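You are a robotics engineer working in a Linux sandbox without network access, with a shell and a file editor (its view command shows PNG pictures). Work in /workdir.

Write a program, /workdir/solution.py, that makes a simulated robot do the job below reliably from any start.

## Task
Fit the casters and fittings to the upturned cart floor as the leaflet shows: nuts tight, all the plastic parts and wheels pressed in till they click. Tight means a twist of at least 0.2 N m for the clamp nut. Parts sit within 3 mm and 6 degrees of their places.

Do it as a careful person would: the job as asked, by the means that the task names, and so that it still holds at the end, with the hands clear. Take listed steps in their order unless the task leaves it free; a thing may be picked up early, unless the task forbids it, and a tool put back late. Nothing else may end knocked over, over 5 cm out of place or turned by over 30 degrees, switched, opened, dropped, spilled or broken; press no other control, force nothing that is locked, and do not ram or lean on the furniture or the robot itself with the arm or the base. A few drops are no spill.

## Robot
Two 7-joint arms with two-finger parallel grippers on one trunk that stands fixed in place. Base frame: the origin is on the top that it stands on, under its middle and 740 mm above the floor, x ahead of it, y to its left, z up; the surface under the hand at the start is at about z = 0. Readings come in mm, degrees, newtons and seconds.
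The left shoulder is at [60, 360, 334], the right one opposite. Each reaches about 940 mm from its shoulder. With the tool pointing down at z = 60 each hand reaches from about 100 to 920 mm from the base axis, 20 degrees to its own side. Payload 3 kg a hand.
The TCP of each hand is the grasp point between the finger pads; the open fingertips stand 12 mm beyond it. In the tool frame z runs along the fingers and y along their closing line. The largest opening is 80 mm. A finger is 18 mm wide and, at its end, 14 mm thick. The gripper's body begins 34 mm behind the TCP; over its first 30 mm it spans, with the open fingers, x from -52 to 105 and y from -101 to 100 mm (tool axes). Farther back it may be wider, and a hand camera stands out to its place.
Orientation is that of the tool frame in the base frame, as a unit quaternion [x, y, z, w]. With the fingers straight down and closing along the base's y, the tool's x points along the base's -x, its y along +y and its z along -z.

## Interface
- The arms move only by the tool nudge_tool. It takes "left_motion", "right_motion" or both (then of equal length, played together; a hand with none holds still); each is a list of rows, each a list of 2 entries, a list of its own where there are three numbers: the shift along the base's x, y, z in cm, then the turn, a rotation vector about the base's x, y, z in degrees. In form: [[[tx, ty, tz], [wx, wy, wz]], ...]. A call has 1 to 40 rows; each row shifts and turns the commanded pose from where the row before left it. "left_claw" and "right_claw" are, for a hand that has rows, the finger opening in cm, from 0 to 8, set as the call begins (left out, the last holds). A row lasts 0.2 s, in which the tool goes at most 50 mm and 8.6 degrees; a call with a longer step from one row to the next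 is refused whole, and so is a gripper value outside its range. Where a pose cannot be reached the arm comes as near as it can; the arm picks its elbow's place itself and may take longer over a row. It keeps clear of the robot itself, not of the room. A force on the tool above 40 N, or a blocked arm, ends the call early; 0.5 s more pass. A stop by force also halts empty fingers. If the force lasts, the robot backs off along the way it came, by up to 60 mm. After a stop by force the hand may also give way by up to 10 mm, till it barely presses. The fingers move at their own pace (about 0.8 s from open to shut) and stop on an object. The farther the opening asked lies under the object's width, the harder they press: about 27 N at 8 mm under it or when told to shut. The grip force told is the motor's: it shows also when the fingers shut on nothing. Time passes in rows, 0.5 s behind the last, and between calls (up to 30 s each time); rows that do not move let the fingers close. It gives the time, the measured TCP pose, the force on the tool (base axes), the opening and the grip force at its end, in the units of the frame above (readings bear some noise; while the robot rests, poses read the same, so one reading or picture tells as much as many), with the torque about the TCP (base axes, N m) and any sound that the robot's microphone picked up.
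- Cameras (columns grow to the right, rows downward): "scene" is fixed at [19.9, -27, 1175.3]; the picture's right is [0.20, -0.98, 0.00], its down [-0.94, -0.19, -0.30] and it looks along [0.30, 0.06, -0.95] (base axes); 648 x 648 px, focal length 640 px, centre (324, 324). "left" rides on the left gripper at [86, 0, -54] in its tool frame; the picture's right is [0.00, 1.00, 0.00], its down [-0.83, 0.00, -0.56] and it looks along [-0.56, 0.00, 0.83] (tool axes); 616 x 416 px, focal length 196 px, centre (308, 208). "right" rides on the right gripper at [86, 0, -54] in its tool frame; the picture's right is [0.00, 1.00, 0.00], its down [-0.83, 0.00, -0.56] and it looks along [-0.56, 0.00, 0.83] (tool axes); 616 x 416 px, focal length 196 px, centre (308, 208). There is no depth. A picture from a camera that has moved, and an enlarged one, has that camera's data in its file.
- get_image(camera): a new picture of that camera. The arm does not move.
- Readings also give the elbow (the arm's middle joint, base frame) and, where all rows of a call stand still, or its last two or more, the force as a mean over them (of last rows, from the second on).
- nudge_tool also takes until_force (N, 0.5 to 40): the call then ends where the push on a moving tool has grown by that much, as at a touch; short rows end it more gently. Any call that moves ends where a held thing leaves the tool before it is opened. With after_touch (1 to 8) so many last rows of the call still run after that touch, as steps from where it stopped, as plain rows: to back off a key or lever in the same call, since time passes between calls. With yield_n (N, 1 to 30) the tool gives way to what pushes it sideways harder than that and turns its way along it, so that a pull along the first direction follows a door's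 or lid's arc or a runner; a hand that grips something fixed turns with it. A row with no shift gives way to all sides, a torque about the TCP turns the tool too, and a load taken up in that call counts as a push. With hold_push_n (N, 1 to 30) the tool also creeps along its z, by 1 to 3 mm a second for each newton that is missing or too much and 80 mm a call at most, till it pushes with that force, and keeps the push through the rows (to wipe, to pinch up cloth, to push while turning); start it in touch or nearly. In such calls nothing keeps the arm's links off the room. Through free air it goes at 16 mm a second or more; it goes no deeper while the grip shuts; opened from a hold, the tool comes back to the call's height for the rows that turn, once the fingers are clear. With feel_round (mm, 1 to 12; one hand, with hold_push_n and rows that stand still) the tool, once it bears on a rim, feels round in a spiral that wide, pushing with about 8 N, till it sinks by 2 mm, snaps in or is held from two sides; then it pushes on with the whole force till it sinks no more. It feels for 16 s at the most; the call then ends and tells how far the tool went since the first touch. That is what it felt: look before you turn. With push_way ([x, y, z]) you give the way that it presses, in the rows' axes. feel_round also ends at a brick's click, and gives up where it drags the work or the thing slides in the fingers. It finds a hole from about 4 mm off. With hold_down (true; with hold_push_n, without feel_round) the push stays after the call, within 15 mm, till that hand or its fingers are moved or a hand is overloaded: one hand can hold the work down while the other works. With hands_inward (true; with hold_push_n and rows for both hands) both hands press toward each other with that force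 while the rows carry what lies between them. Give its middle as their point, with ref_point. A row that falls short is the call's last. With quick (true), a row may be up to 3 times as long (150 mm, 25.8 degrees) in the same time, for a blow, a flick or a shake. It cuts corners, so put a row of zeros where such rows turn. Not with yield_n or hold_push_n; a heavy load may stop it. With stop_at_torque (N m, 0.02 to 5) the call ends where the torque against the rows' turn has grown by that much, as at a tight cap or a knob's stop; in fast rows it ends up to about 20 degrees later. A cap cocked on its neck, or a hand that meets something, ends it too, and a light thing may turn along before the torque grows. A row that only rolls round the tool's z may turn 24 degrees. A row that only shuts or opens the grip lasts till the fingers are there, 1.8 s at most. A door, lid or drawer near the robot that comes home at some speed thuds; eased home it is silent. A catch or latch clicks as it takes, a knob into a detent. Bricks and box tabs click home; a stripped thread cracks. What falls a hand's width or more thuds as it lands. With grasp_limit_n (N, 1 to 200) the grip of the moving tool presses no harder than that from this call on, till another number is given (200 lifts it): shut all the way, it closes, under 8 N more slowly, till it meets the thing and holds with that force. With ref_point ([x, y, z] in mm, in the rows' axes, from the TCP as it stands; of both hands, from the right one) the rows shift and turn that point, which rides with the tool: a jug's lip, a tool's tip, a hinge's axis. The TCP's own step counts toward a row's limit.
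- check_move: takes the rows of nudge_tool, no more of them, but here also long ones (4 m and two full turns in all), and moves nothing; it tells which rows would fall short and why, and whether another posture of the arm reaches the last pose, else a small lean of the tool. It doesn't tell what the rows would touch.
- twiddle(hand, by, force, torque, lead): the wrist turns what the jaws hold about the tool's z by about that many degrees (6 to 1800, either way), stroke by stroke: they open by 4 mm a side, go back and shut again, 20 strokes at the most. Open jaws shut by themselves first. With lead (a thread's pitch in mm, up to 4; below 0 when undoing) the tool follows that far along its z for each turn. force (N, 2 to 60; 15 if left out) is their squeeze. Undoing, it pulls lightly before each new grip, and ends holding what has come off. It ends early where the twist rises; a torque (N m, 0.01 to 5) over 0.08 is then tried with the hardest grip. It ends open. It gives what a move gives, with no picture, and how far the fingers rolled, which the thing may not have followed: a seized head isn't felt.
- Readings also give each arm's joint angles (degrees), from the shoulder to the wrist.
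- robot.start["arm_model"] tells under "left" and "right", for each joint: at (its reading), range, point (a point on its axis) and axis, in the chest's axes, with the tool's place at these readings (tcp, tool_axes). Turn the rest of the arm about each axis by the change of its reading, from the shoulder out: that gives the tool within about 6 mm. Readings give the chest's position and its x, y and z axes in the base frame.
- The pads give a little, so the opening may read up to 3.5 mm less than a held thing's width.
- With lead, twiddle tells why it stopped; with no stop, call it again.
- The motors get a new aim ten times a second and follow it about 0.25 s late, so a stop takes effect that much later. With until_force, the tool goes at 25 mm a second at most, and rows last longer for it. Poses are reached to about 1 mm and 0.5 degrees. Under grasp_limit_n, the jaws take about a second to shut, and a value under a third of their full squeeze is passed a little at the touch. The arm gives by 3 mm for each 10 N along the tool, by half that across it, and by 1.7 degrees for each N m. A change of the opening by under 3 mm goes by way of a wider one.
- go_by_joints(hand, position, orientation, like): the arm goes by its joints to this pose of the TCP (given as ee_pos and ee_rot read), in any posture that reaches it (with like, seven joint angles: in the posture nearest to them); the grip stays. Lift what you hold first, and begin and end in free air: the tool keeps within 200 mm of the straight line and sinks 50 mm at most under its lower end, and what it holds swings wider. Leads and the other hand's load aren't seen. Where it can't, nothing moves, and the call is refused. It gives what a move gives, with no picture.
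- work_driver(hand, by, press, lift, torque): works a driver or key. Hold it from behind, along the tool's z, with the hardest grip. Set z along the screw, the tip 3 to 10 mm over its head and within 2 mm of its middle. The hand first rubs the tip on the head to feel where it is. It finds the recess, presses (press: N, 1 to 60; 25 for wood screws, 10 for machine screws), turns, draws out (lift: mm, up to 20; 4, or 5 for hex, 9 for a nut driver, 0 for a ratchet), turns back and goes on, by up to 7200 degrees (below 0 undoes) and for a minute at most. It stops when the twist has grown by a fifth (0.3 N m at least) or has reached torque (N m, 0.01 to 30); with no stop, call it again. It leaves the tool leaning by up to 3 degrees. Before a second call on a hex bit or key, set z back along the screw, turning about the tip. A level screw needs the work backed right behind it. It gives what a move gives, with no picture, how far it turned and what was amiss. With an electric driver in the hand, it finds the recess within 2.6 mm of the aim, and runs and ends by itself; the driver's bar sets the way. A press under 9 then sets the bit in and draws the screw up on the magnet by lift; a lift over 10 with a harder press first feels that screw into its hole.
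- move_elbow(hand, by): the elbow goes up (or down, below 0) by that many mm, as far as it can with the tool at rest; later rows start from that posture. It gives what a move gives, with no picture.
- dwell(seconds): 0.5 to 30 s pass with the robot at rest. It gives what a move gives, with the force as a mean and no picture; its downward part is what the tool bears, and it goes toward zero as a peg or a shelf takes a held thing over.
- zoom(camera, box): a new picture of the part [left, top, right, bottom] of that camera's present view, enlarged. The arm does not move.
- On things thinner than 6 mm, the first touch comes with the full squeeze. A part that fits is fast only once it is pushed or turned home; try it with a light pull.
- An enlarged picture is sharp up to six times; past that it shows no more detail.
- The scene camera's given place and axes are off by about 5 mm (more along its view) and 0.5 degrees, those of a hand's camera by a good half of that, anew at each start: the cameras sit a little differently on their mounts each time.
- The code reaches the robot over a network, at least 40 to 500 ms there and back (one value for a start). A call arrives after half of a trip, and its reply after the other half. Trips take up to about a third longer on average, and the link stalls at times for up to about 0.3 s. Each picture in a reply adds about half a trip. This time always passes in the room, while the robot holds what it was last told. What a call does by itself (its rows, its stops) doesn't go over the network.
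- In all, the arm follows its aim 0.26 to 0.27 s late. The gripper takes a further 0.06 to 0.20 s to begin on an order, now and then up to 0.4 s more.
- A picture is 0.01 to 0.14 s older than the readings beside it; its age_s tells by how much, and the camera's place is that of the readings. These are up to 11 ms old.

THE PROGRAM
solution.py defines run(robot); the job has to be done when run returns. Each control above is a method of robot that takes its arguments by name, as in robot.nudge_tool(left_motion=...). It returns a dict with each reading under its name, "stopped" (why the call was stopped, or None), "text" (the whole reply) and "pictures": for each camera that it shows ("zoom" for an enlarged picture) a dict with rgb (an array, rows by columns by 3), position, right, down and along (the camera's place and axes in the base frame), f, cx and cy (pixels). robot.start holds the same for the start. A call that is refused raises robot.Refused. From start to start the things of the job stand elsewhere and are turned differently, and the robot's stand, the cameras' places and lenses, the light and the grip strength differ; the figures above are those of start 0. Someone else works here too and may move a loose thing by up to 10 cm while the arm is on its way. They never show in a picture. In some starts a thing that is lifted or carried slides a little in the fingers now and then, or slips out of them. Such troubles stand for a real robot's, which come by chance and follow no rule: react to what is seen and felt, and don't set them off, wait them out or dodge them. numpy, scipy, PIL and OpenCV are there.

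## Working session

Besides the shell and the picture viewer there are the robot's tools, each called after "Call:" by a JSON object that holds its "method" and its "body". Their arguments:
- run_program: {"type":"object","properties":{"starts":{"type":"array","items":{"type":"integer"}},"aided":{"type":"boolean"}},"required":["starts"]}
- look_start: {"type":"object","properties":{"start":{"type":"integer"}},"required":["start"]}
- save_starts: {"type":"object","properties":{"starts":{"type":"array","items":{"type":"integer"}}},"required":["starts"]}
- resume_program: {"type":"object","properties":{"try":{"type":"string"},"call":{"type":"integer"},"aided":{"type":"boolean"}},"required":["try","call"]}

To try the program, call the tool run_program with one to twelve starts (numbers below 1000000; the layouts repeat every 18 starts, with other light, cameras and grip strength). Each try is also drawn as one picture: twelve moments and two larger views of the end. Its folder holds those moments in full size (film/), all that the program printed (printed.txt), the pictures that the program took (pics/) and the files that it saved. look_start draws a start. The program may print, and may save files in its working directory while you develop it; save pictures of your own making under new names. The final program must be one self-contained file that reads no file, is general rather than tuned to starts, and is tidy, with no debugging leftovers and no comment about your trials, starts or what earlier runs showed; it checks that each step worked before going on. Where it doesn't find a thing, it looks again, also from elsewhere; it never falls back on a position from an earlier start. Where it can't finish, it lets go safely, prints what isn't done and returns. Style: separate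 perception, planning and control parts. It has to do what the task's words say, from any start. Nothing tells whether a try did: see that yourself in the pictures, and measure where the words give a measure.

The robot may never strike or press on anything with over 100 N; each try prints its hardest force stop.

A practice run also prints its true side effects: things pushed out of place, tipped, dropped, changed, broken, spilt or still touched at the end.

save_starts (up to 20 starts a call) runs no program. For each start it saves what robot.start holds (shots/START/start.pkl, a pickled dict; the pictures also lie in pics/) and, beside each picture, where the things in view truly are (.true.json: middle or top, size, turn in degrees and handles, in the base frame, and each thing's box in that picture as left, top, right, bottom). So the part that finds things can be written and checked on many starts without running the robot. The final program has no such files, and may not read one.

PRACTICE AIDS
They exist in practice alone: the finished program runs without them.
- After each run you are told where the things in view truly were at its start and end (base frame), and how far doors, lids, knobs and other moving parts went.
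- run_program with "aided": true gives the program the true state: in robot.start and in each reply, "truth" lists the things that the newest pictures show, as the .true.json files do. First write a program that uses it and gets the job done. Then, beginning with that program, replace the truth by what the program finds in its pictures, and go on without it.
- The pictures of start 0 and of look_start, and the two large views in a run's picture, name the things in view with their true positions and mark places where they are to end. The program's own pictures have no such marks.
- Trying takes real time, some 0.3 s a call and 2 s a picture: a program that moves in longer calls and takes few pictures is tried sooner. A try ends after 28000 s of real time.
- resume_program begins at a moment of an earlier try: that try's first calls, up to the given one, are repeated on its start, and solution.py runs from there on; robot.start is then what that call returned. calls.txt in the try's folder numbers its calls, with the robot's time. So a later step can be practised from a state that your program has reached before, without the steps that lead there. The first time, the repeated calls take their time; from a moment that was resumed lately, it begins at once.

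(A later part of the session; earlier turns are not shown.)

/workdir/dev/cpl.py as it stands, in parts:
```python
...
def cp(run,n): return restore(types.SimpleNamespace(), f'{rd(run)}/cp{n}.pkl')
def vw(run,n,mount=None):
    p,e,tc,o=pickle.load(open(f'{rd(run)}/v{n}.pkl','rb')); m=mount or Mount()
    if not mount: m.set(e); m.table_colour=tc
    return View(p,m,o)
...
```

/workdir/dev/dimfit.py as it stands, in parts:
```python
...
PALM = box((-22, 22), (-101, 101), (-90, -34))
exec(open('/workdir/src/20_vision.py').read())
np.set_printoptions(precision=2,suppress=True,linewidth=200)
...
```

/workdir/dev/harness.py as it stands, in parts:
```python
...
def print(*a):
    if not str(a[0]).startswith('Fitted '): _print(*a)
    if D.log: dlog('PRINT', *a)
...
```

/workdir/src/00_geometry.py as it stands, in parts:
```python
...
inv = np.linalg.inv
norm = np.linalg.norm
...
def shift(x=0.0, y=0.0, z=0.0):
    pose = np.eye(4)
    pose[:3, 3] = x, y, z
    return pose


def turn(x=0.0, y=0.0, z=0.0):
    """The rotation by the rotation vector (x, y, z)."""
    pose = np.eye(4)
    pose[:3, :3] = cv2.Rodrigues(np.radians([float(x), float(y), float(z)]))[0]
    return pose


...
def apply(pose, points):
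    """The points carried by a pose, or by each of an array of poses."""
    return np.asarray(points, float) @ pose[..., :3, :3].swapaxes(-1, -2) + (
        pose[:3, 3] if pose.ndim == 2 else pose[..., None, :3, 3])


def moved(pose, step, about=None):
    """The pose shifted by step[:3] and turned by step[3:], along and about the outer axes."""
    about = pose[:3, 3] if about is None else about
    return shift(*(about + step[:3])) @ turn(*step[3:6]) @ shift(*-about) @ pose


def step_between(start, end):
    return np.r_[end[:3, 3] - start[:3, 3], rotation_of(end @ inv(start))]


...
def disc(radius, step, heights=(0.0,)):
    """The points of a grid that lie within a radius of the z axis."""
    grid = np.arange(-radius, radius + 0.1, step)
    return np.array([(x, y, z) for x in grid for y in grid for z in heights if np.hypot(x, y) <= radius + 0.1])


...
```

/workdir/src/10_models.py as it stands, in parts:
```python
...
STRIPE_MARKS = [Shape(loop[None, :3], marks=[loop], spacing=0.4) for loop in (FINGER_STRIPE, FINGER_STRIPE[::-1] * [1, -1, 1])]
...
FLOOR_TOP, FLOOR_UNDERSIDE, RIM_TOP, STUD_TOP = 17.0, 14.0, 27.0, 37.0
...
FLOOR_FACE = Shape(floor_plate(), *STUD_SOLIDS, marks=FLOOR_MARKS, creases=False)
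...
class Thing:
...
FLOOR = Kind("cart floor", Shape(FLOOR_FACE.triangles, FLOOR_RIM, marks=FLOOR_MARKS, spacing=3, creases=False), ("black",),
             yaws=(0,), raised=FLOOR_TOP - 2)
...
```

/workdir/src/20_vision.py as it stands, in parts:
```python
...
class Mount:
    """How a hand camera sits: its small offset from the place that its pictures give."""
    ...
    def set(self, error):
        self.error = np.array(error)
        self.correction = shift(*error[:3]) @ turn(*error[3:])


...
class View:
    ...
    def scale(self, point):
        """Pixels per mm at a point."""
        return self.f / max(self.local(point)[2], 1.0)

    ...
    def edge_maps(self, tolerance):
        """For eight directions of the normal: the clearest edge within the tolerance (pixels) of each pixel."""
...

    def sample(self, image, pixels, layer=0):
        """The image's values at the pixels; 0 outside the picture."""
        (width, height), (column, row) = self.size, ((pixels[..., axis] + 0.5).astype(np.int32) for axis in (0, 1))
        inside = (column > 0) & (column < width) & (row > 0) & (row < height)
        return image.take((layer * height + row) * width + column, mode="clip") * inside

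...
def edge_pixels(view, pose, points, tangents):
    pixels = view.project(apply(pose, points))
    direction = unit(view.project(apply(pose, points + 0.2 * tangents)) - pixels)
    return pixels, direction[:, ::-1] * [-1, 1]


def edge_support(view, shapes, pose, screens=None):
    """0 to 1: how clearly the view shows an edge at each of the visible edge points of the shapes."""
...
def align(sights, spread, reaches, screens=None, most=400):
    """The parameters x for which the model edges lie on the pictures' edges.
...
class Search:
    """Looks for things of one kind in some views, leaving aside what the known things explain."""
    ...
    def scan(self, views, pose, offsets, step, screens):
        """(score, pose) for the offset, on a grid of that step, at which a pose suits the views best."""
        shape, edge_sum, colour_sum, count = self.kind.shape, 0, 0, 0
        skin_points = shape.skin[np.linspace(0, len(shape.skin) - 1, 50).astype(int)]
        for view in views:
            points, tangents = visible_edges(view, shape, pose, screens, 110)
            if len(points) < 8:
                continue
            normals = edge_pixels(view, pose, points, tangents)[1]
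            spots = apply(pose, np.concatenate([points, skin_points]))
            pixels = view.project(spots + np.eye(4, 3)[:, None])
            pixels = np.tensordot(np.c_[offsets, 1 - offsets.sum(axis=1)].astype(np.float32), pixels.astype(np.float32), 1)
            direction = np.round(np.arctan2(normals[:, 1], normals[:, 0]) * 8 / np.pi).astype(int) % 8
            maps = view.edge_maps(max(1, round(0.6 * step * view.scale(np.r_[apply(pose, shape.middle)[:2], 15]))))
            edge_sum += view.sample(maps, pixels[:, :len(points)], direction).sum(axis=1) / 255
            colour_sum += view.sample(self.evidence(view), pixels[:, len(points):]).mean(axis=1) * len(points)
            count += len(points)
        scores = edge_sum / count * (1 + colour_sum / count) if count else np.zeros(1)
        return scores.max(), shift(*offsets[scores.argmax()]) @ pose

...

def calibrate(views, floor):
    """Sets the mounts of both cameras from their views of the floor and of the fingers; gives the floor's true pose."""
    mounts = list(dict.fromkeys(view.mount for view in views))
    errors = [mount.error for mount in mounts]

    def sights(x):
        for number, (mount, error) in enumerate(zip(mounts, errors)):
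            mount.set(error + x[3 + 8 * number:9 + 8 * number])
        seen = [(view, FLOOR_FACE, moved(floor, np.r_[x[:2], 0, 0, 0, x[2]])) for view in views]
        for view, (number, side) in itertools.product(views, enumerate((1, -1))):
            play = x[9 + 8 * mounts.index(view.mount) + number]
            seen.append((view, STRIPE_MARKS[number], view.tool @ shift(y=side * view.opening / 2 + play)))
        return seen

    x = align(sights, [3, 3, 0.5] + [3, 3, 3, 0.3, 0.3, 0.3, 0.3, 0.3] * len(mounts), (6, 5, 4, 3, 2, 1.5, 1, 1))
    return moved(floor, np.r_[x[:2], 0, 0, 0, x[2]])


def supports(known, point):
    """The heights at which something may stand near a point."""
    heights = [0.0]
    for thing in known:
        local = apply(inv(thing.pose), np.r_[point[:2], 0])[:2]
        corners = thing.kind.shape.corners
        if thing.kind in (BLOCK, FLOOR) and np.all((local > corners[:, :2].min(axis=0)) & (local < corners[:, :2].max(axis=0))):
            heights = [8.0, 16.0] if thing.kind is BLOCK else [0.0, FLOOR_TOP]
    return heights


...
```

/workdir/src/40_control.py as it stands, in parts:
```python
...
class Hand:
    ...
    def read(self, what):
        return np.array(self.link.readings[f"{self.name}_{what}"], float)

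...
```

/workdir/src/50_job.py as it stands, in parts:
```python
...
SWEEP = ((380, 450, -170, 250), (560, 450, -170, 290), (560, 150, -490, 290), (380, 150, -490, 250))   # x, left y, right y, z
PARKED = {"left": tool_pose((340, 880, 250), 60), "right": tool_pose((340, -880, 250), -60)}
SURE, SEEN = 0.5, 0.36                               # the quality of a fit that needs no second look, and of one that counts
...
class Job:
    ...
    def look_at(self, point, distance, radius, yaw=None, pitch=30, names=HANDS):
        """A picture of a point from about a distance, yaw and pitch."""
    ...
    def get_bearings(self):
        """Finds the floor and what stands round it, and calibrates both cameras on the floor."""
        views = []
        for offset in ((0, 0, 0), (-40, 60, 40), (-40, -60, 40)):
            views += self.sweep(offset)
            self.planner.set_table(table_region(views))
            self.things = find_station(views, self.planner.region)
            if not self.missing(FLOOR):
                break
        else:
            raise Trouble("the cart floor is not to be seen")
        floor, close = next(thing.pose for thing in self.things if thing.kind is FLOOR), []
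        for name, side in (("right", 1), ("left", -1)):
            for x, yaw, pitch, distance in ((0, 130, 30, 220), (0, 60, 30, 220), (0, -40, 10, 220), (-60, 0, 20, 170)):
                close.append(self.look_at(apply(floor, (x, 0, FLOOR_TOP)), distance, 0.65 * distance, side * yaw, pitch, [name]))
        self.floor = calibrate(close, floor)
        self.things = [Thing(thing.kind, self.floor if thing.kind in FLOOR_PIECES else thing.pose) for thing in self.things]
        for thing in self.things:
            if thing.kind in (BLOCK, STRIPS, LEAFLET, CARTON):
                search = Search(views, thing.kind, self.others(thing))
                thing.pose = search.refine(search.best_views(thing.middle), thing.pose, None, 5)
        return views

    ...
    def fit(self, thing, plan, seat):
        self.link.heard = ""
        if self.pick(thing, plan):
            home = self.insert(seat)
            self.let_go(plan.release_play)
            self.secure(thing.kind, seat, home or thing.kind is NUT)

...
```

View /workdir/view/a.png

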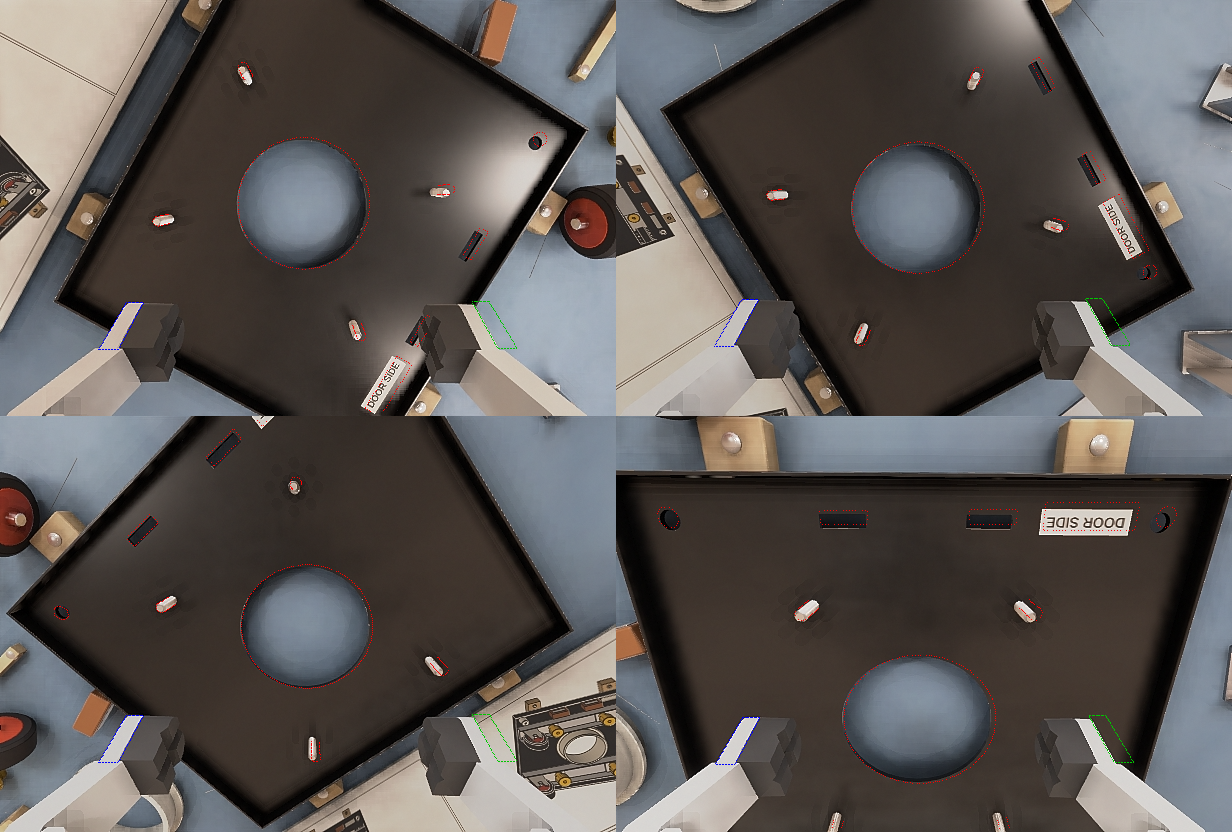

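```bash
cd /workdir; cp -r src src_bak_1030; python - <<'E'
import re
p='src/20_vision.py'; s=open(p).read()
old=s[s.index('def calibrate(views, floor):'):s.index('def supports(known, point):')]
new='''def stripes_in(view, plays=(0, 0)):
    """(view, shape, pose) for the stripe on each finger."""
    return [(view, mark, view.tool @ shift(y=side * view.opening / 2 + play)) for mark, side, play in zip(STRIPE_MARKS, (1, -1), plays)]


def rough_error(views):
    """How far a camera is shifted on its mount, to a millimetre or two, going by where it sees the fingers."""
    offsets, scores = disc(11, 1, np.arange(-15, 16)), 0
    for view, shape, pose in itertools.chain(*map(stripes_in, views)):
        pixels, normals = edge_pixels(view, pose, shape.points[::3], shape.tangents[::3])
        local = view.local(apply(pose, shape.points[::3])) - offsets[:, None]
        scores += view.edges_at(view.centre + view.f * local[..., :2] / local[..., 2:], normals, 2).mean(axis=1)
    return views[0].mount.error + np.r_[offsets[scores.argmax()], 0, 0, 0]


def calibrate(views, floor):
    """Sets the mounts of both cameras from their views of the floor and of the fingers.

    Gives how well (0 to 1) the worse camera's pictures suit the result, and the floor's true pose.
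    """
    mounts = list(dict.fromkeys(view.mount for view in views))
    groups = [[view for view in views if view.mount is mount] for mount in mounts]
    errors = [rough_error(group) for group in groups]

    def sights(x):
        seen = [(view, FLOOR_FACE, moved(floor, np.r_[x[:2], 0, 0, 0, x[2]])) for view in views]
        for mount, group, error, own in zip(mounts, groups, errors, x[3:].reshape(-1, 8)):
            mount.set(error + own[:6])
            seen += [sight for view in group for sight in stripes_in(view, own[6:])]
        return seen

    seen = sights(align(sights, [5, 5, 0.7] + [1.5, 1.5, 1.5, 0.3, 0.3, 0.3, 0.3, 0.3] * len(mounts), (9, 6, 4, 3, 2, 1.5, 1, 1)))
    support = [[edge_support(view, [shape], pose).mean() for view, shape, pose in seen if view.mount is mount] for mount in mounts]
    return np.mean(support, axis=1).min(), seen[0][2]


'''
s=s.replace(old,new)
s=s.replace('''    def sample(self, image, pixels, layer=0):''','''    def edges_at(self, pixels, normals, tolerance):
        """0 to 1: the clearest edge within the tolerance of each pixel that runs square to its normal."""
        direction = np.round(np.arctan2(normals[:, 1], normals[:, 0]) * 8 / np.pi).astype(int) % 8
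        return self.sample(self.edge_maps(tolerance), pixels, direction) / 255

    def sample(self, image, pixels, layer=0):''')
s=s.replace('''            direction = np.round(np.arctan2(normals[:, 1], normals[:, 0]) * 8 / np.pi).astype(int) % 8
            maps = view.edge_maps(max(1, round(0.6 * step * view.scale(np.r_[apply(pose, shape.middle)[:2], 15]))))
            edge_sum += view.sample(maps, pixels[:, :len(points)], direction).sum(axis=1) / 255
''','''            tolerance = max(1, round(0.6 * step * view.scale(np.r_[apply(pose, shape.middle)[:2], 15])))
            edge_sum += view.edges_at(pixels[:, :len(points)], normals, tolerance).sum(axis=1)
''')
s=s.replace("        pixels, normals = edge_pixels(view, pose, shape.points[::3], shape.tangents[::3])\n","        normals = edge_pixels(view, pose, shape.points[::3], shape.tangents[::3])[1]\n")
open(p,'w').write(s)
E
cd dev; cat > k2.py <<'E'
from cpl import *
rng=np.random.default_rng(int(sys.argv[1]))
for d in sorted(glob.glob('/workdir/runs/04[124]*'))[int(sys.argv[1])::2]:
    run=d.split('/')[-1]; L=open(d+'/log.txt').read()
    m=re.search(r'\[(\d+) .*= calibrate .,\(([-\d.]+),([-\d.]+),.*? y([-\d.]+).*-> \(([-\d.]+),([-\d.]+)',L); end=int(m[1])
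    ids=[int(x) for x in re.findall(r'view (\d+)',L) if int(x)<=end][-8:]
    job=cp(run,sorted(int(re.findall(r'cp(\d+)',f)[-1]) for f in glob.glob(d+'/cp*.pkl'))[0])
    true=[job.hands[n].mount.error.copy() for n in ('right','left')]
    out=[]
    for k in range(4):
        ms=[Mount(),Mount()]
        views=[vw(run,n,ms[i//4]) for i,n in enumerate(ids)]
        f0=shift(float(m[2])-float(m[5]),float(m[3])-float(m[6]))@job.floor
        if k:
            for mm,t in zip(ms,true): mm.set(t+np.r_[rng.uniform(-7,7,2),rng.uniform(-11,11),rng.normal(0,.35,3)])
            f0=moved(job.floor,np.r_[rng.uniform(-7,7,2),0,0,0,rng.normal(0,.7)])
        t0=time.process_time(); q,f=_cal(views,f0) if '_cal' in globals() else calibrate.__closure__[0].cell_contents(views,f0)
        if k==0:
            print(run,f'q{q:.2f} cpu{time.process_time()-t0:.1f}',step_between(job.floor,f)[[0,1,5]],[mm.error-t for mm,t in zip(ms,true)],flush=True)
            true=[mm.error.copy() for mm in ms]; job.floor=f
        else: print(f'      q{q:.2f}',norm(step_between(job.floor,f)).round(2),[np.abs(mm.error-t).max().round(2) for mm,t in zip(ms,true)],flush=True)
E
export OMP_NUM_THREADS=1 OPENBLAS_NUM_THREADS=1; (python k2.py 0 > /tmp/k20.txt 2>&1 & python k2.py 1 > /tmp/k21.txt 2>&1; wait); cat /tmp/k20.txt /tmp/k21.txt
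```

```text
Traceback (most recent call last):
  File "/workdir/dev/k2.py", line 17, in <module>
    t0=time.process_time(); q,f=_cal(views,f0) if '_cal' in globals() else calibrate.__closure__[0].cell_contents(views,f0)
                                                                           ~~~~~~~~~~~~~~~~~~~~~~~~~~~~~~~~~~~~~~^^^^^^^^^^
TypeError: 'bool' object is not callable
Traceback (most recent call last):
  File "/workdir/dev/k2.py", line 17, in <module>
    t0=time.process_time(); q,f=_cal(views,f0) if '_cal' in globals() else calibrate.__closure__[0].cell_contents(views,f0)
                                                                           ~~~~~~~~~~~~~~~~~~~~~~~~~~~~~~~~~~~~~~^^^^^^^^^^
TypeError: 'bool' object is not callable
```

```bash
cd /workdir/dev; sed -i "s/q,f=_cal(views,f0) if .*$/q,f=[c.cell_contents for c in calibrate.__closure__ if callable(c.cell_contents)][0](views,f0)/" k2.py
export OMP_NUM_THREADS=1 OPENBLAS_NUM_THREADS=1; (python k2.py 0 > /tmp/k20.txt 2>&1 & python k2.py 1 > /tmp/k21.txt 2>&1; wait); cat /tmp/k20.txt /tmp/k21.txt | sed 's/np.float64//g;s/array//g'
```

```text
Traceback (most recent call last):
  File "/workdir/dev/k2.py", line 19, in <module>
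    print(run,f'q{q:.2f} cpu{time.process_time()-t0:.1f}',step_between(job.floor,f)[[0,1,5]],[mm.error-t for mm,t in zip(ms,true)],flush=True)
    ~~~~~^^^^^^^^^^^^^^^^^^^^^^^^^^^^^^^^^^^^^^^^^^^^^^^^^^^^^^^^^^^^^^^^^^^^^^^^^^^^^^^^^^^^^^^^^^^^^^^^^^^^^^^^^^^^^^^^^^^^^^^^^^^^^^^^^^^^^
TypeError: print() got an unexpected keyword argument 'flush'
Traceback (most recent call last):
  File "/workdir/dev/k2.py", line 19, in <module>
    print(run,f'q{q:.2f} cpu{time.process_time()-t0:.1f}',step_between(job.floor,f)[[0,1,5]],[mm.error-t for mm,t in zip(ms,true)],flush=True)
    ~~~~~^^^^^^^^^^^^^^^^^^^^^^^^^^^^^^^^^^^^^^^^^^^^^^^^^^^^^^^^^^^^^^^^^^^^^^^^^^^^^^^^^^^^^^^^^^^^^^^^^^^^^^^^^^^^^^^^^^^^^^^^^^^^^^^^^^^^^
TypeError: print() got an unexpected keyword argument 'flush'
```

```bash
cd /workdir/dev; sed -i "s/,flush=True//" k2.py
export OMP_NUM_THREADS=1 OPENBLAS_NUM_THREADS=1; (python k2.py 0 > /tmp/k20.txt 2>&1 & python k2.py 1 > /tmp/k21.txt 2>&1; wait); cat /tmp/k20.txt /tmp/k21.txt | sed 's/np.float64//g;s/array//g'
```

```text
041_start20 q0.73 cpu2.3 [-0.01 -0.01 -0.  ] [([ 0.  , -0.02, -0.03, -0.  , -0.  ,  0.  ]), ([-0.08,  0.01, -0.07,  0.  ,  0.02, -0.  ])]
      q0.73 0.13 [(0.23), (0.44)]
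      q0.58 5.97 [(0.5), (0.58)]
      q0.73 0.14 [(0.11), (0.62)]
041_start25 q0.70 cpu2.2 [-0.01  0.   -0.01] [([ 0.02, -0.03, -0.02, -0.01, -0.  ,  0.01]), ([ 0.07, -0.02, -0.04, -0.  , -0.02,  0.01])]
      q0.70 0.05 [(0.27), (0.27)]
      q0.70 0.1 [(0.25), (0.3)]
      q0.70 0.13 [(0.42), (0.36)]
041_start29 q0.73 cpu2.2 [-0.02  0.01  0.  ] [([ 0.05, -0.03, -0.05, -0.01, -0.01,  0.  ]), ([-0.04,  0.04, -0.07,  0.01,  0.01, -0.  ])]
      q0.73 0.1 [(0.15), (0.15)]
      q0.58 6.67 [(0.91), (0.91)]
      q0.73 0.18 [(0.4), (0.2)]
042_start31 q0.72 cpu2.2 [-0.   -0.01 -0.02] [([ 0.03, -0.03,  0.  , -0.01, -0.01,  0.01]), ([-0.03,  0.04,  0.01,  0.01,  0.01,  0.01])]
      q0.72 0.13 [(0.34), (0.26)]
      q0.72 0.16 [(0.24), (0.64)]
      q0.72 0.04 [(0.17), (0.08)]
042_start33 q0.74 cpu2.3 [ 0.   -0.01 -0.04] [([ 0.06,  0.02,  0.03,  0.  , -0.01,  0.03]), ([ 0.06,  0.03, -0.01,  0.01, -0.01,  0.03])]
      q0.73 0.1 [(0.23), (0.13)]
      q0.74 0.01 [(0.06), (0.11)]
      q0.73 0.16 [(0.43), (0.47)]
042_start35 q0.72 cpu2.3 [-0.    0.    0.03] [([-0.06, -0.  , -0.03, -0.  ,  0.01, -0.03]), ([-0.08,  0.  , -0.01,  0.  ,  0.02, -0.03])]
      q0.56 5.37 [(0.34), (0.93)]
      q0.58 6.03 [(0.61), (0.77)]
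      q0.64 2.64 [(0.61), (0.41)]
044_start19 q0.74 cpu2.3 [-0.   -0.   -0.01] [([ 0.01,  0.01, -0.  ,  0.  , -0.  ,  0.  ]), ([-0.01, -0.01, -0.01, -0.  ,  0.  ,  0.  ])]
      q0.74 0.03 [(0.13), (0.18)]
      q0.74 0.16 [(0.33), (0.35)]
      q0.74 0.08 [(0.28), (0.08)]
044_start23 q0.75 cpu2.2 [-0.    0.   -0.01] [([ 0.06, -0.02, -0.01, -0.01, -0.02,  0.01]), ([ 0.02, -0.06, -0.04, -0.02, -0.  ,  0.01])]
      q0.59 6.86 [(0.49), (0.51)]
      q0.75 0.02 [(0.13), (0.18)]
      q0.59 7.02 [(1.28), (0.99)]
044_start26 q0.75 cpu2.3 [-0.02 -0.    0.02] [([-0.06,  0.01, -0.06,  0.  ,  0.01, -0.02]), ([-0.11, -0.03, -0.09, -0.01,  0.03, -0.02])]
      q0.75 0.05 [(0.14), (0.24)]
      q0.75 0.15 [(0.25), (0.42)]
      q0.75 0.05 [(0.19), (0.07)]
041_start22 q0.72 cpu2.3 [-0.01 -0.   -0.03] [([ 0.04, -0.06, -0.05, -0.02, -0.01,  0.02]), ([ 0.05, -0.02, -0.01, -0.  , -0.01,  0.02])]
      q0.72 0.09 [(0.13), (0.12)]
      q0.72 0.06 [(0.2), (0.17)]
      q0.72 0.04 [(0.16), (0.08)]
041_start28 q0.71 cpu2.2 [-0.01  0.   -0.  ] [([ 0.04, -0.03, -0.03, -0.01, -0.01,  0.01]), ([ 0.01,  0.02, -0.05,  0.01, -0.  ,  0.01])]
      q0.71 0.06 [(0.12), (0.35)]
      q0.71 0.16 [(0.26), (0.39)]
      q0.71 0.06 [(0.05), (0.19)]
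041_start30 q0.73 cpu2.1 [-0.01 -0.   -0.02] [([-0.04, -0.01, -0.  , -0.  ,  0.01,  0.01]), ([ 0.06,  0.  , -0.04,  0.  , -0.01,  0.02])]
      q0.73 0.05 [(0.22), (0.09)]
      q0.73 0.08 [(0.12), (0.22)]
      q0.73 0.03 [(0.23), (0.02)]
042_start32 q0.72 cpu2.1 [-0.02 -0.01  0.01] [([-0.04, -0.05, -0.02, -0.01,  0.01, -0.01]), ([-0.03, -0.03, -0.06, -0.01,  0.01, -0.01])]
      q0.72 0.04 [(0.14), (0.08)]
      q0.72 0.02 [(0.07), (0.17)]
      q0.72 0.17 [(0.31), (0.38)]
042_start34 q0.69 cpu2.4 [-0.02 -0.01 -0.02] [([ 0.08, -0.07, -0.01, -0.02, -0.02,  0.03]), ([-0.02, -0.03, -0.07, -0.01,  0.  ,  0.01])]
      q0.69 0.05 [(0.38), (0.15)]
      q0.69 0.05 [(0.17), (0.13)]
      q0.69 0.05 [(0.11), (0.23)]
042_start36 q0.73 cpu2.3 [-0.01  0.    0.  ] [([-0.01,  0.01, -0.03,  0.  ,  0.  ,  0.  ]), ([ 0.01,  0.01, -0.03,  0.  , -0.  ,  0.  ])]
      q0.73 0.02 [(0.25), (0.11)]
      q0.57 6.76 [(1.11), (0.51)]
      q0.73 0.02 [(0.15), (0.24)]
044_start21 q0.73 cpu2.1 [-0.01  0.   -0.01] [([ 0.04, -0.03, -0.04, -0.01, -0.01,  0.01]), ([ 0.  , -0.01, -0.02, -0.  , -0.  ,  0.01])]
      q0.73 0.04 [(0.17), (0.15)]
      q0.73 0.1 [(0.16), (0.17)]
      q0.73 0.02 [(0.18), (0.07)]
044_start24 q0.78 cpu2.3 [-0.08  0.06 -0.06] [([ 2.16, -2.2 , -3.38, -0.38, -0.1 , -0.4 ]), ([ 0.11,  0.02, -0.1 ,  0.02, -0.02,  0.04])]
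      q0.78 0.03 [(0.2), (0.12)]
      q0.78 0.02 [(0.12), (0.08)]
      q0.78 0.03 [(0.02), (0.1)]
044_start27 q0.74 cpu2.3 [-0.02  0.    0.01] [([ 0.  ,  0.  , -0.06,  0.  , -0.  , -0.01]), ([-0.04, -0.  , -0.05, -0.  ,  0.01, -0.01])]
      q0.74 0.04 [(0.12), (0.14)]
      q0.74 0.06 [(0.24), (0.23)]
      q0.74 0.13 [(0.15), (0.25)]
```

```bash
cd /workdir; python - <<'E'
p='src/20_vision.py'; s=open(p).read()
s=s.replace('''    errors = [rough_error(group) for group in groups]

''','''    for mount, group in zip(mounts, groups):
        mount.set(rough_error(group))
    errors, search = [mount.error for mount in mounts], Search(views, FLOOR, [])
    _, floor = max((search.scan(views, floor @ turn(z=yaw), disc(14, 1), 2, None) for yaw in range(-3, 4)), key=lambda fit: fit[0])

''')
s=s.replace("[5, 5, 0.7] + [1.5, 1.5, 1.5, 0.3, 0.3, 0.3, 0.3, 0.3] * len(mounts), (9, 6, 4, 3, 2, 1.5, 1, 1)","[2, 2, 0.5] + [2, 2, 2, 0.3, 0.3, 0.3, 0.3, 0.3] * len(mounts), (3, 3, 2, 2, 1.5, 1, 1)")
open(p,'w').write(s)
E
cd dev; export OMP_NUM_THREADS=1 OPENBLAS_NUM_THREADS=1; (python k2.py 0 > /tmp/k20.txt 2>&1 & python k2.py 1 > /tmp/k21.txt 2>&1; wait); cat /tmp/k20.txt /tmp/k21.txt | sed 's/np.float64//g;s/array//g' | paste - - - - | sed 's/  */ /g'
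```

```text
041_start20 q0.73 cpu2.3 [-0.01 -0.01 -0.01] [([ 0. , -0.02, -0.03, -0. , -0. , 0. ]), ([-0.05, 0.01, -0.05, 0. , 0.01, 0. ])]	 q0.73 0.08 [(0.14), (0.35)]	 q0.73 0.04 [(0.27), (0.07)]	 q0.73 0.13 [(0.1), (0.57)]
041_start25 q0.70 cpu2.2 [-0.01 0. -0. ] [([-0. , -0.02, -0.01, -0. , 0. , 0. ]), ([ 0.04, -0.02, -0.03, -0. , -0.01, 0.01])]	 q0.70 0.1 [(0.33), (0.31)]	 q0.70 0.08 [(0.21), (0.25)]	 q0.70 0.09 [(0.33), (0.3)]
041_start29 q0.73 cpu1.9 [-0.01 0. 0.01] [([ 0.02, 0. , -0.04, -0. , -0.01, -0. ]), ([-0.04, 0.03, -0.05, 0.01, 0.01, -0. ])]	 q0.73 0.18 [(0.24), (0.25)]	 q0.73 0.08 [(0.14), (0.29)]	 q0.73 0.12 [(0.3), (0.16)]
042_start31 q0.72 cpu2.1 [ 0.01 -0.01 -0.02] [([ 0.02, -0.02, 0.01, -0. , -0.01, 0.01]), ([-0.03, 0.04, 0.01, 0.01, 0.01, 0.01])]	 q0.72 0.06 [(0.22), (0.15)]	 q0.72 0.15 [(0.23), (0.58)]	 q0.72 0.05 [(0.16), (0.09)]
042_start33 q0.74 cpu2.5 [ 0.01 -0. -0.03] [([ 0.04, 0.02, 0.03, 0. , -0.01, 0.02]), ([ 0.04, 0.03, -0.01, 0.01, -0.01, 0.03])]	 q0.73 0.16 [(0.31), (0.22)]	 q0.74 0.06 [(0.07), (0.2)]	 q0.73 0.16 [(0.42), (0.43)]
042_start35 q0.72 cpu2.2 [-0. 0. 0.02] [([-0.05, 0.01, -0.02, 0. , 0.01, -0.02]), ([-0.06, 0. , -0. , 0. , 0.01, -0.02])]	 q0.72 0.15 [(0.15), (0.26)]	 q0.72 0.24 [(0.5), (0.52)]	 q0.71 0.22 [(0.53), (0.39)]
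044_start19 q0.74 cpu2.4 [ 0. -0. -0.01] [([ 0.01, 0.01, 0.01, 0. , -0. , 0. ]), ([-0.02, -0. , -0. , -0. , 0. , 0. ])]	 q0.74 0.04 [(0.07), (0.22)]	 q0.74 0.12 [(0.27), (0.25)]	 q0.74 0.04 [(0.2), (0.07)]
044_start23 q0.75 cpu2.1 [-0. 0. -0.] [([ 0.05, -0.01, -0. , -0. , -0.01, 0.01]), ([ 0.03, -0.05, -0.02, -0.01, -0.01, 0.01])]	 q0.75 0.02 [(0.03), (0.11)]	 q0.75 0.02 [(0.13), (0.16)]	 q0.75 0.12 [(0.46), (0.36)]
044_start26 q0.75 cpu2.3 [-0.02 -0. 0.02] [([-0.04, 0.01, -0.04, 0. , 0.01, -0.02]), ([-0.09, -0.03, -0.07, -0.01, 0.02, -0.01])]	 q0.75 0.02 [(0.11), (0.21)]	 q0.75 0.09 [(0.15), (0.3)]	 q0.75 0.04 [(0.17), (0.06)]
041_start22 q0.72 cpu2.4 [-0.01 -0. -0.02] [([ 0.05, -0.05, -0.04, -0.01, -0.01, 0.02]), ([ 0.03, -0.01, -0.01, -0. , -0.01, 0.02])]	 q0.72 0.1 [(0.14), (0.15)]	 q0.72 0.05 [(0.16), (0.14)]	 q0.72 0.05 [(0.14), (0.09)]
041_start28 q0.71 cpu2.0 [-0.01 0. -0. ] [([ 0.02, -0.02, -0.02, -0. , -0. , 0. ]), ([ 0.01, 0.03, -0.04, 0.01, -0. , 0. ])]	 q0.71 0.05 [(0.1), (0.32)]	 q0.71 0.16 [(0.25), (0.38)]	 q0.71 0.08 [(0.06), (0.2)]
041_start30 q0.73 cpu2.1 [-0.01 -0. -0.03] [([-0.01, -0.02, -0.01, -0. , 0. , 0.02]), ([ 0.07, 0.02, -0.03, 0.01, -0.02, 0.02])]	 q0.73 0.01 [(0.14), (0.07)]	 q0.73 0.1 [(0.15), (0.23)]	 q0.73 0.03 [(0.21), (0.02)]
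042_start32 q0.72 cpu2.3 [-0.01 -0.01 0.01] [([-0.05, -0.03, -0.01, -0.01, 0.01, -0.01]), ([-0.03, -0.02, -0.04, -0. , 0.01, -0.01])]	 q0.72 0.08 [(0.13), (0.08)]	 q0.72 0.04 [(0.05), (0.16)]	 q0.72 0.19 [(0.33), (0.4)]
042_start34 q0.69 cpu2.2 [-0.02 -0. -0.02] [([ 0.05, -0.07, 0.02, -0.02, -0.01, 0.03]), ([ 0. , -0.01, -0.05, -0. , -0. , 0.02])]	 q0.69 0.04 [(0.33), (0.15)]	 q0.69 0.06 [(0.18), (0.16)]	 q0.69 0.04 [(0.19), (0.08)]
042_start36 q0.73 cpu2.1 [-0. 0. -0.] [([ 0. , 0.01, -0.02, 0. , -0. , 0. ]), ([ 0.03, 0.02, -0.02, 0.01, -0.01, 0. ])]	 q0.73 0.02 [(0.17), (0.08)]	 q0.73 0.08 [(0.2), (0.07)]	 q0.73 0.02 [(0.07), (0.15)]
044_start21 q0.73 cpu2.2 [-0. 0. -0.01] [([ 0.05, -0.01, -0.03, -0. , -0.01, 0.01]), ([ 0. , -0. , -0.01, -0. , 0. , 0.01])]	 q0.73 0.09 [(0.15), (0.21)]	 q0.72 0.16 [(0.23), (0.24)]	 q0.73 0.03 [(0.08), (0.1)]
044_start24 q0.78 cpu2.0 [-0.07 0.06 -0.05] [([ 2.16, -2.19, -3.37, -0.38, -0.1 , -0.4 ]), ([ 0.11, 0.03, -0.09, 0.02, -0.02, 0.04])]	 q0.78 0.04 [(0.18), (0.13)]	 q0.78 0.07 [(0.12), (0.08)]	 q0.78 0.03 [(0.02), (0.1)]
044_start27 q0.74 cpu2.4 [-0.01 0.01 0.01] [([ 0. , 0.01, -0.05, 0. , 0. , -0.01]), ([-0.03, 0. , -0.04, 0. , 0.01, -0.01])]	 q0.74 0.06 [(0.13), (0.16)]	 q0.74 0.04 [(0.19), (0.22)]	 q0.74 0.12 [(0.15), (0.23)]
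```

```bash
cd /workdir; python - <<'E'
p='src/20_vision.py'; s=open(p).read()
s=s.replace("        local = view.local(apply(pose, shape.points[::3])) - offsets[:, None]\n","        local = apply(inv(view.given) @ pose, shape.points[::3]) - offsets[:, None]\n")
s=s.replace("    return views[0].mount.error + np.r_[offsets[scores.argmax()], 0, 0, 0]\n","    return np.r_[offsets[scores.argmax()], 0, 0, 0]\n")
open(p,'w').write(s)
p='src/50_job.py'; s=open(p).read()
old=s[s.index('        for name, side in (("right", 1), ("left", -1)):'):s.index('        self.things = [Thing(thing.kind, self.floor if')]
new='''        for swing in (0, 40):
            for name, side in (("right", 1), ("left", -1)):
                for x, yaw, pitch, distance in CALIBRATION_LOOKS:
                    point = apply(floor, (x, 0, FLOOR_TOP))
                    close.append(self.look_at(point, distance, 0.65 * distance, side * (yaw - swing), pitch, [name]))
            quality, self.floor = calibrate(close, floor)
            if quality > 0.64:
                break
'''
s=s.replace(old,new)
s=s.replace('''PARKED = {''','''CALIBRATION_LOOKS = ((0, 130, 30, 220), (0, 60, 30, 220), (0, -40, 10, 220), (-60, 0, 20, 170))     # x, yaw, pitch, distance
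PARKED = {''')
open(p,'w').write(s)
E
./L 044_start24 145 170 | cut -c1-230; echo; ./L 044_start24 233 247 | cut -c1-230
```

```text
[146 t255] r 1 [ 0. 0. 27.9] (620.7,-437.3,84.6 y-91.1 p-0.2) F [-1.3, 0.3, -0.6] M [-0.02, 0.02, 0.04] w 37.2 
[147 t264] r 40 [-248.61 443.9 0.4 ] (374.5,7.6,83.0 y135.0 p0.1) F [-0.4, -0.3, 0.1] M [-0.01, 0.04, 0.03] w 37.2 
[148 t266] r 8 [-63.29 75.47 0. ] (309.9,81.9,84.1 y-179.7 p0.2) F [0.4, 1.1, 0.2] M [-0.02, 0.02, -0.02] w 37.2 
[149 t267] r 1 [ -1.11 0.16 -28.2 ] (306.2,82.2,56.2 y-179.8 p-0.3) F [-0.5, -0.6, -0.3] M [0.01, 0.0, 0.01] w 37.2 
[150 t268] r 1 [0. 0. 0.] (306.4,82.2,56.6 y-179.8 p-0.3) F [-0.1, 0.4, 0.0] M [-0.04, 0.01, 0.01] w 37.2 
[151 t268] = in_hand door catch q0.57 [ -7.45 0.02 5.03 -0.01 -11.75 0.02]
[152 t272] r 6 [ 5. 0. -4.] (313.6,82.9,51.8 y-179.9 p11.8) F [-0.2, 0.2, -0.6] M [0.03, 0.0, 0.01] w 37.2 
[153 t272] r 2 [-1. -1. 0.] (312.1,82.5,51.5 y-179.9 p11.8) F [-1.1, -0.5, -0.2] M [-0.03, 0.0, 0.04] w 37.2 
[154 t274] r 2 [0. 0. 1.] (312.0,82.3,52.5 y-179.9 p11.8) F [-0.8, -0.8, -0.3] M [0.01, 0.0, -0.02] w 37.2 
[155 t276] r 8 [ 0.3 -0.21 -15.44] {uf: 6} (312.5,81.9,41.9 y-179.9 p11.8) F [-0.3, 0.2, 1.3] M [-0.01, 0.0, -0.03] w 37.2 TOUCH 7 ( 
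[156 t278] r 10 [ 0. 0. -10.] {uf: 22} (312.8,83.0,42.0 y-179.9 p12.2) F [0.1, 0.4, 2.1] M [0.0, 0.04, -0.01] w 37.2 TOUCH 10 
[157 t280] r 1 [0. 0. 0.] {claw: 4.92} (312.1,82.0,41.9 y-179.8 p11.8) F [0.0, 1.5, 0.5] M [0.03, 0.0, 0.01] w 49.4 
[158 t282] r 4 [ 0. 0. 45.] {uf: 12} (312.0,82.0,85.9 y-179.9 p11.8) F [0.3, -1.1, 0.1] M [-0.02, 0.02, 0.0] w 49.4 
[158 t282] > press door catch,(308.8,82.1,7.0 y90.1 p180.0)
[160 t284] r 2 [-3.21 0.06 -3.8 ] {claw: 0.0} (310.4,82.4,82.5 y-180.0 p0.0) F [-0.4, 0.3, -0.3] M [0.02, 0.01, 0.0] w 0.0 
[161 t286] r 6 [ -1.61 -0.34 -25.4 ] {uf: 4} (308.2,81.2,57.7 y-180.0 p0.0) F [0.1, 0.1, -0.6] M [-0.03, 0.0, 0.03] w 0.0 
[162 t286] r 2 [ 1. 1. -1.] (307.7,82.2,56.6 y-180.0 p0.0) F [0.2, -0.3, 0.7] M [-0.01, -0.01, -0.02] w 0.0 
[163 t288] r 2 [1. 0. 0.] (309.5,82.6,56.9 y179.9 p0.0) F [-0.3, 0.8, -0.5] M [-0.03, 0.0, 0.01] w 0.0 
[164 t288] r 2 [-1. 0. 0.] (308.0,82.3,56.6 y-180.0 p0.1) F [0.1, -0.3, -0.4] M [0.0, -0.02, 0.01] w 0.0 
[165 t290] r 2 [1. 0. 0.] (309.0,82.1,56.7 y179.9 p0.0) F [0.6, 0.4, -0.3] M [0.02, 0.04, 0.0] w 0.0 
[166 t292] r 9 [ -0.21 -0.04 -17.6 ] {uf: 3} (309.6,82.6,45.4 y179.9 p0.0) F [-0.2, 0.4, 1.1] M [-0.01, -0.01, -0.01] w 0.0 TOUCH 7 ( 
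[167 t294] r 14 [ -0.81 -0.54 -13.3 ] {uf: 12} (309.8,82.7,45.4 y179.9 p0.0) F [-0.5, -0.3, 0.9] M [0.01, 0.01, 0.0] w 0.0 TOUCH 8 ( 
[168 t296] r 14 [ -1.01 -0.64 -13.3 ] {uf: 22} (309.9,82.9,45.4 y-179.9 p-0.1) F [0.4, -0.5, 2.3] M [-0.06, 0.02, 0.02] w 0.0 TOUCH 10 
[169 t300] r 14 [ -1.11 -0.84 -13.3 ] {uf: 30} (309.8,81.8,45.3 y-179.9 p-0.1) F [-0.5, 0.1, 1.9] M [0.05, -0.01, 0.0] w 0.0 TOUCH 14 
[170 t301] r 3 [-1.01 0.26 43.8 ] (307.7,81.8,88.4 y-179.9 p0.0) F [0.7, 0.1, 0.0] M [-0.01, 0.0, 0.01] w 0.0 
[170 t301] CP door catch [308.87 10.06 7. ]
[170 t301] > set_aside door catch@[ 374.6 -119.3 12.4]L0,<right c4 w16 p6.0,6.0 o0 to(624.0,-430.0,22.9 y0.0 p0.0)>

[233 t389] = in_hand door catch q0.57 [-6.55 0.01 4.94 -0.02 -4.78 0.04]
[234 t392] r 5 [-6. 0. -4.] (302.2,12.3,53.8 y-0.5 p4.5) F [0.1, -0.6, 0.0] M [0.03, 0.02, 0.04] w 37.0 
[235 t394] r 3 [ 1. -2. -2.] (303.0,9.9,52.4 y0.1 p4.5) F [-1.4, -0.3, 0.7] M [0.0, 0.01, -0.01] w 37.0 
[236 t394] r 2 [ 1. 0. -1.] (303.8,10.3,51.3 y0.1 p4.5) F [-0.2, -0.4, 0.2] M [0.0, 0.0, -0.04] w 37.0 
[237 t396] r 8 [ 0.08 -0.25 -14.97] {uf: 6} (304.3,11.0,42.7 y0.1 p4.5) F [0.3, 0.4, 0.0] M [0.01, 0.01, -0.04] w 37.0 TOUCH 7 ( 
[238 t399] r 10 [ 0. 0. -10.] {uf: 22} (304.0,11.0,42.6 y0.1 p5.0) F [-0.2, 0.7, 1.5] M [0.01, 0.02, -0.04] w 37.0 TOUCH 10 
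[239 t400] r 1 [0. 0. 0.] {claw: 4.9} (303.9,10.5,42.3 y0.0 p4.9) F [0.5, -0.3, -1.0] M [0.0, 0.02, 0.02] w 49.3 
[240 t402] r 3 [ 0. 0. 45.] {uf: 12} (304.6,11.9,86.7 y0.0 p4.8) F [0.6, 0.0, -0.3] M [-0.01, 0.05, 0.0] w 49.3 
[240 t402] > press door catch,(308.9,10.1,7.0 y90.1 p180.0)
[242 t404] r 1 [ 4.27 -1.84 -4.6 ] {claw: 0.0} (309.9,9.8,81.8 y0.5 p0.2) F [0.1, -0.9, 0.3] M [0.0, 0.0, -0.01] w 0.0 
[243 t406] r 5 [ -1.03 0.26 -24.7 ] {uf: 4} (307.5,10.0,58.7 y-0.1 p-0.3) F [-0.3, -0.1, -0.3] M [0.0, -0.02, 0.0] w 0.0 
[244 t407] r 2 [ 1. 0. -1.] (308.4,9.9,57.5 y-0.1 p-0.3) F [-0.3, 0.0, -1.0] M [0.02, 0.0, -0.02] w 0.0 
[245 t408] r 10 [ 0.47 0.16 -18.4 ] {uf: 3} (307.9,9.6,54.3 y-0.1 p-0.3) F [0.0, 0.2, 0.8] M [-0.01, 0.02, 0.0] w 0.0 TOUCH 4 ( 
[246 t409] r 3 [ 0.97 0.46 34.8 ] (309.5,9.8,88.6 y-0.0 p0.2) F [-0.4, 0.0, 0.0] M [0.04, 0.05, -0.03] w 0.0 
[246 t409] ! press TROUBLE the door catch is not home in its seat
[246 t409] ! fit TROUBLE the door catch is not home in its seat
[246 t409] PRINT Trying again: the door catch is not home in its seat.
[246 t409] > recover door catch,(308.9,10.1,7.0 y90.1 p180.0)
[247 t411] r 2 [ 0. 0. 21.4] {uf: 15} (309.0,10.9,111.2 y-0.0 p0.2) F [0.2, 0.7, -0.9] M [-0.01, -0.05, -0.01] w 0.0 
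[247 t411] > look_anew [308.9 11.02 23.6 ]
[247 t411] > look_at [308.9 11.02 15. ],240,190,-0.00,20
```

```bash
cd /workdir; grep -h "felt home" runs/04*/printed.txt runs/03[5-9]*/printed.txt | sort | uniq -c; grep -h "PRINT Fitted" runs/04*/log.txt runs/03[5-9]*/log.txt | sed 's/.*PRINT//' | grep -v "nut\|rail\|fork" | sort | uniq -c; grep -l "PRINT Fitted.*\(catch\|bush\|ring\|wheel\).*felt" runs/04*/log.txt runs/03[5-9]*/log.txt
```

```text
     12  Fitted 1 x ring: clicked.
     10  Fitted 2 x door catch: clicked, clicked.
      1  Fitted 2 x door catch: felt home, clicked.
     10  Fitted 2 x pivot bush: clicked, clicked.
     10  Fitted 4 x wheel: clicked, clicked, clicked, clicked.
runs/044_start24/log.txt
```

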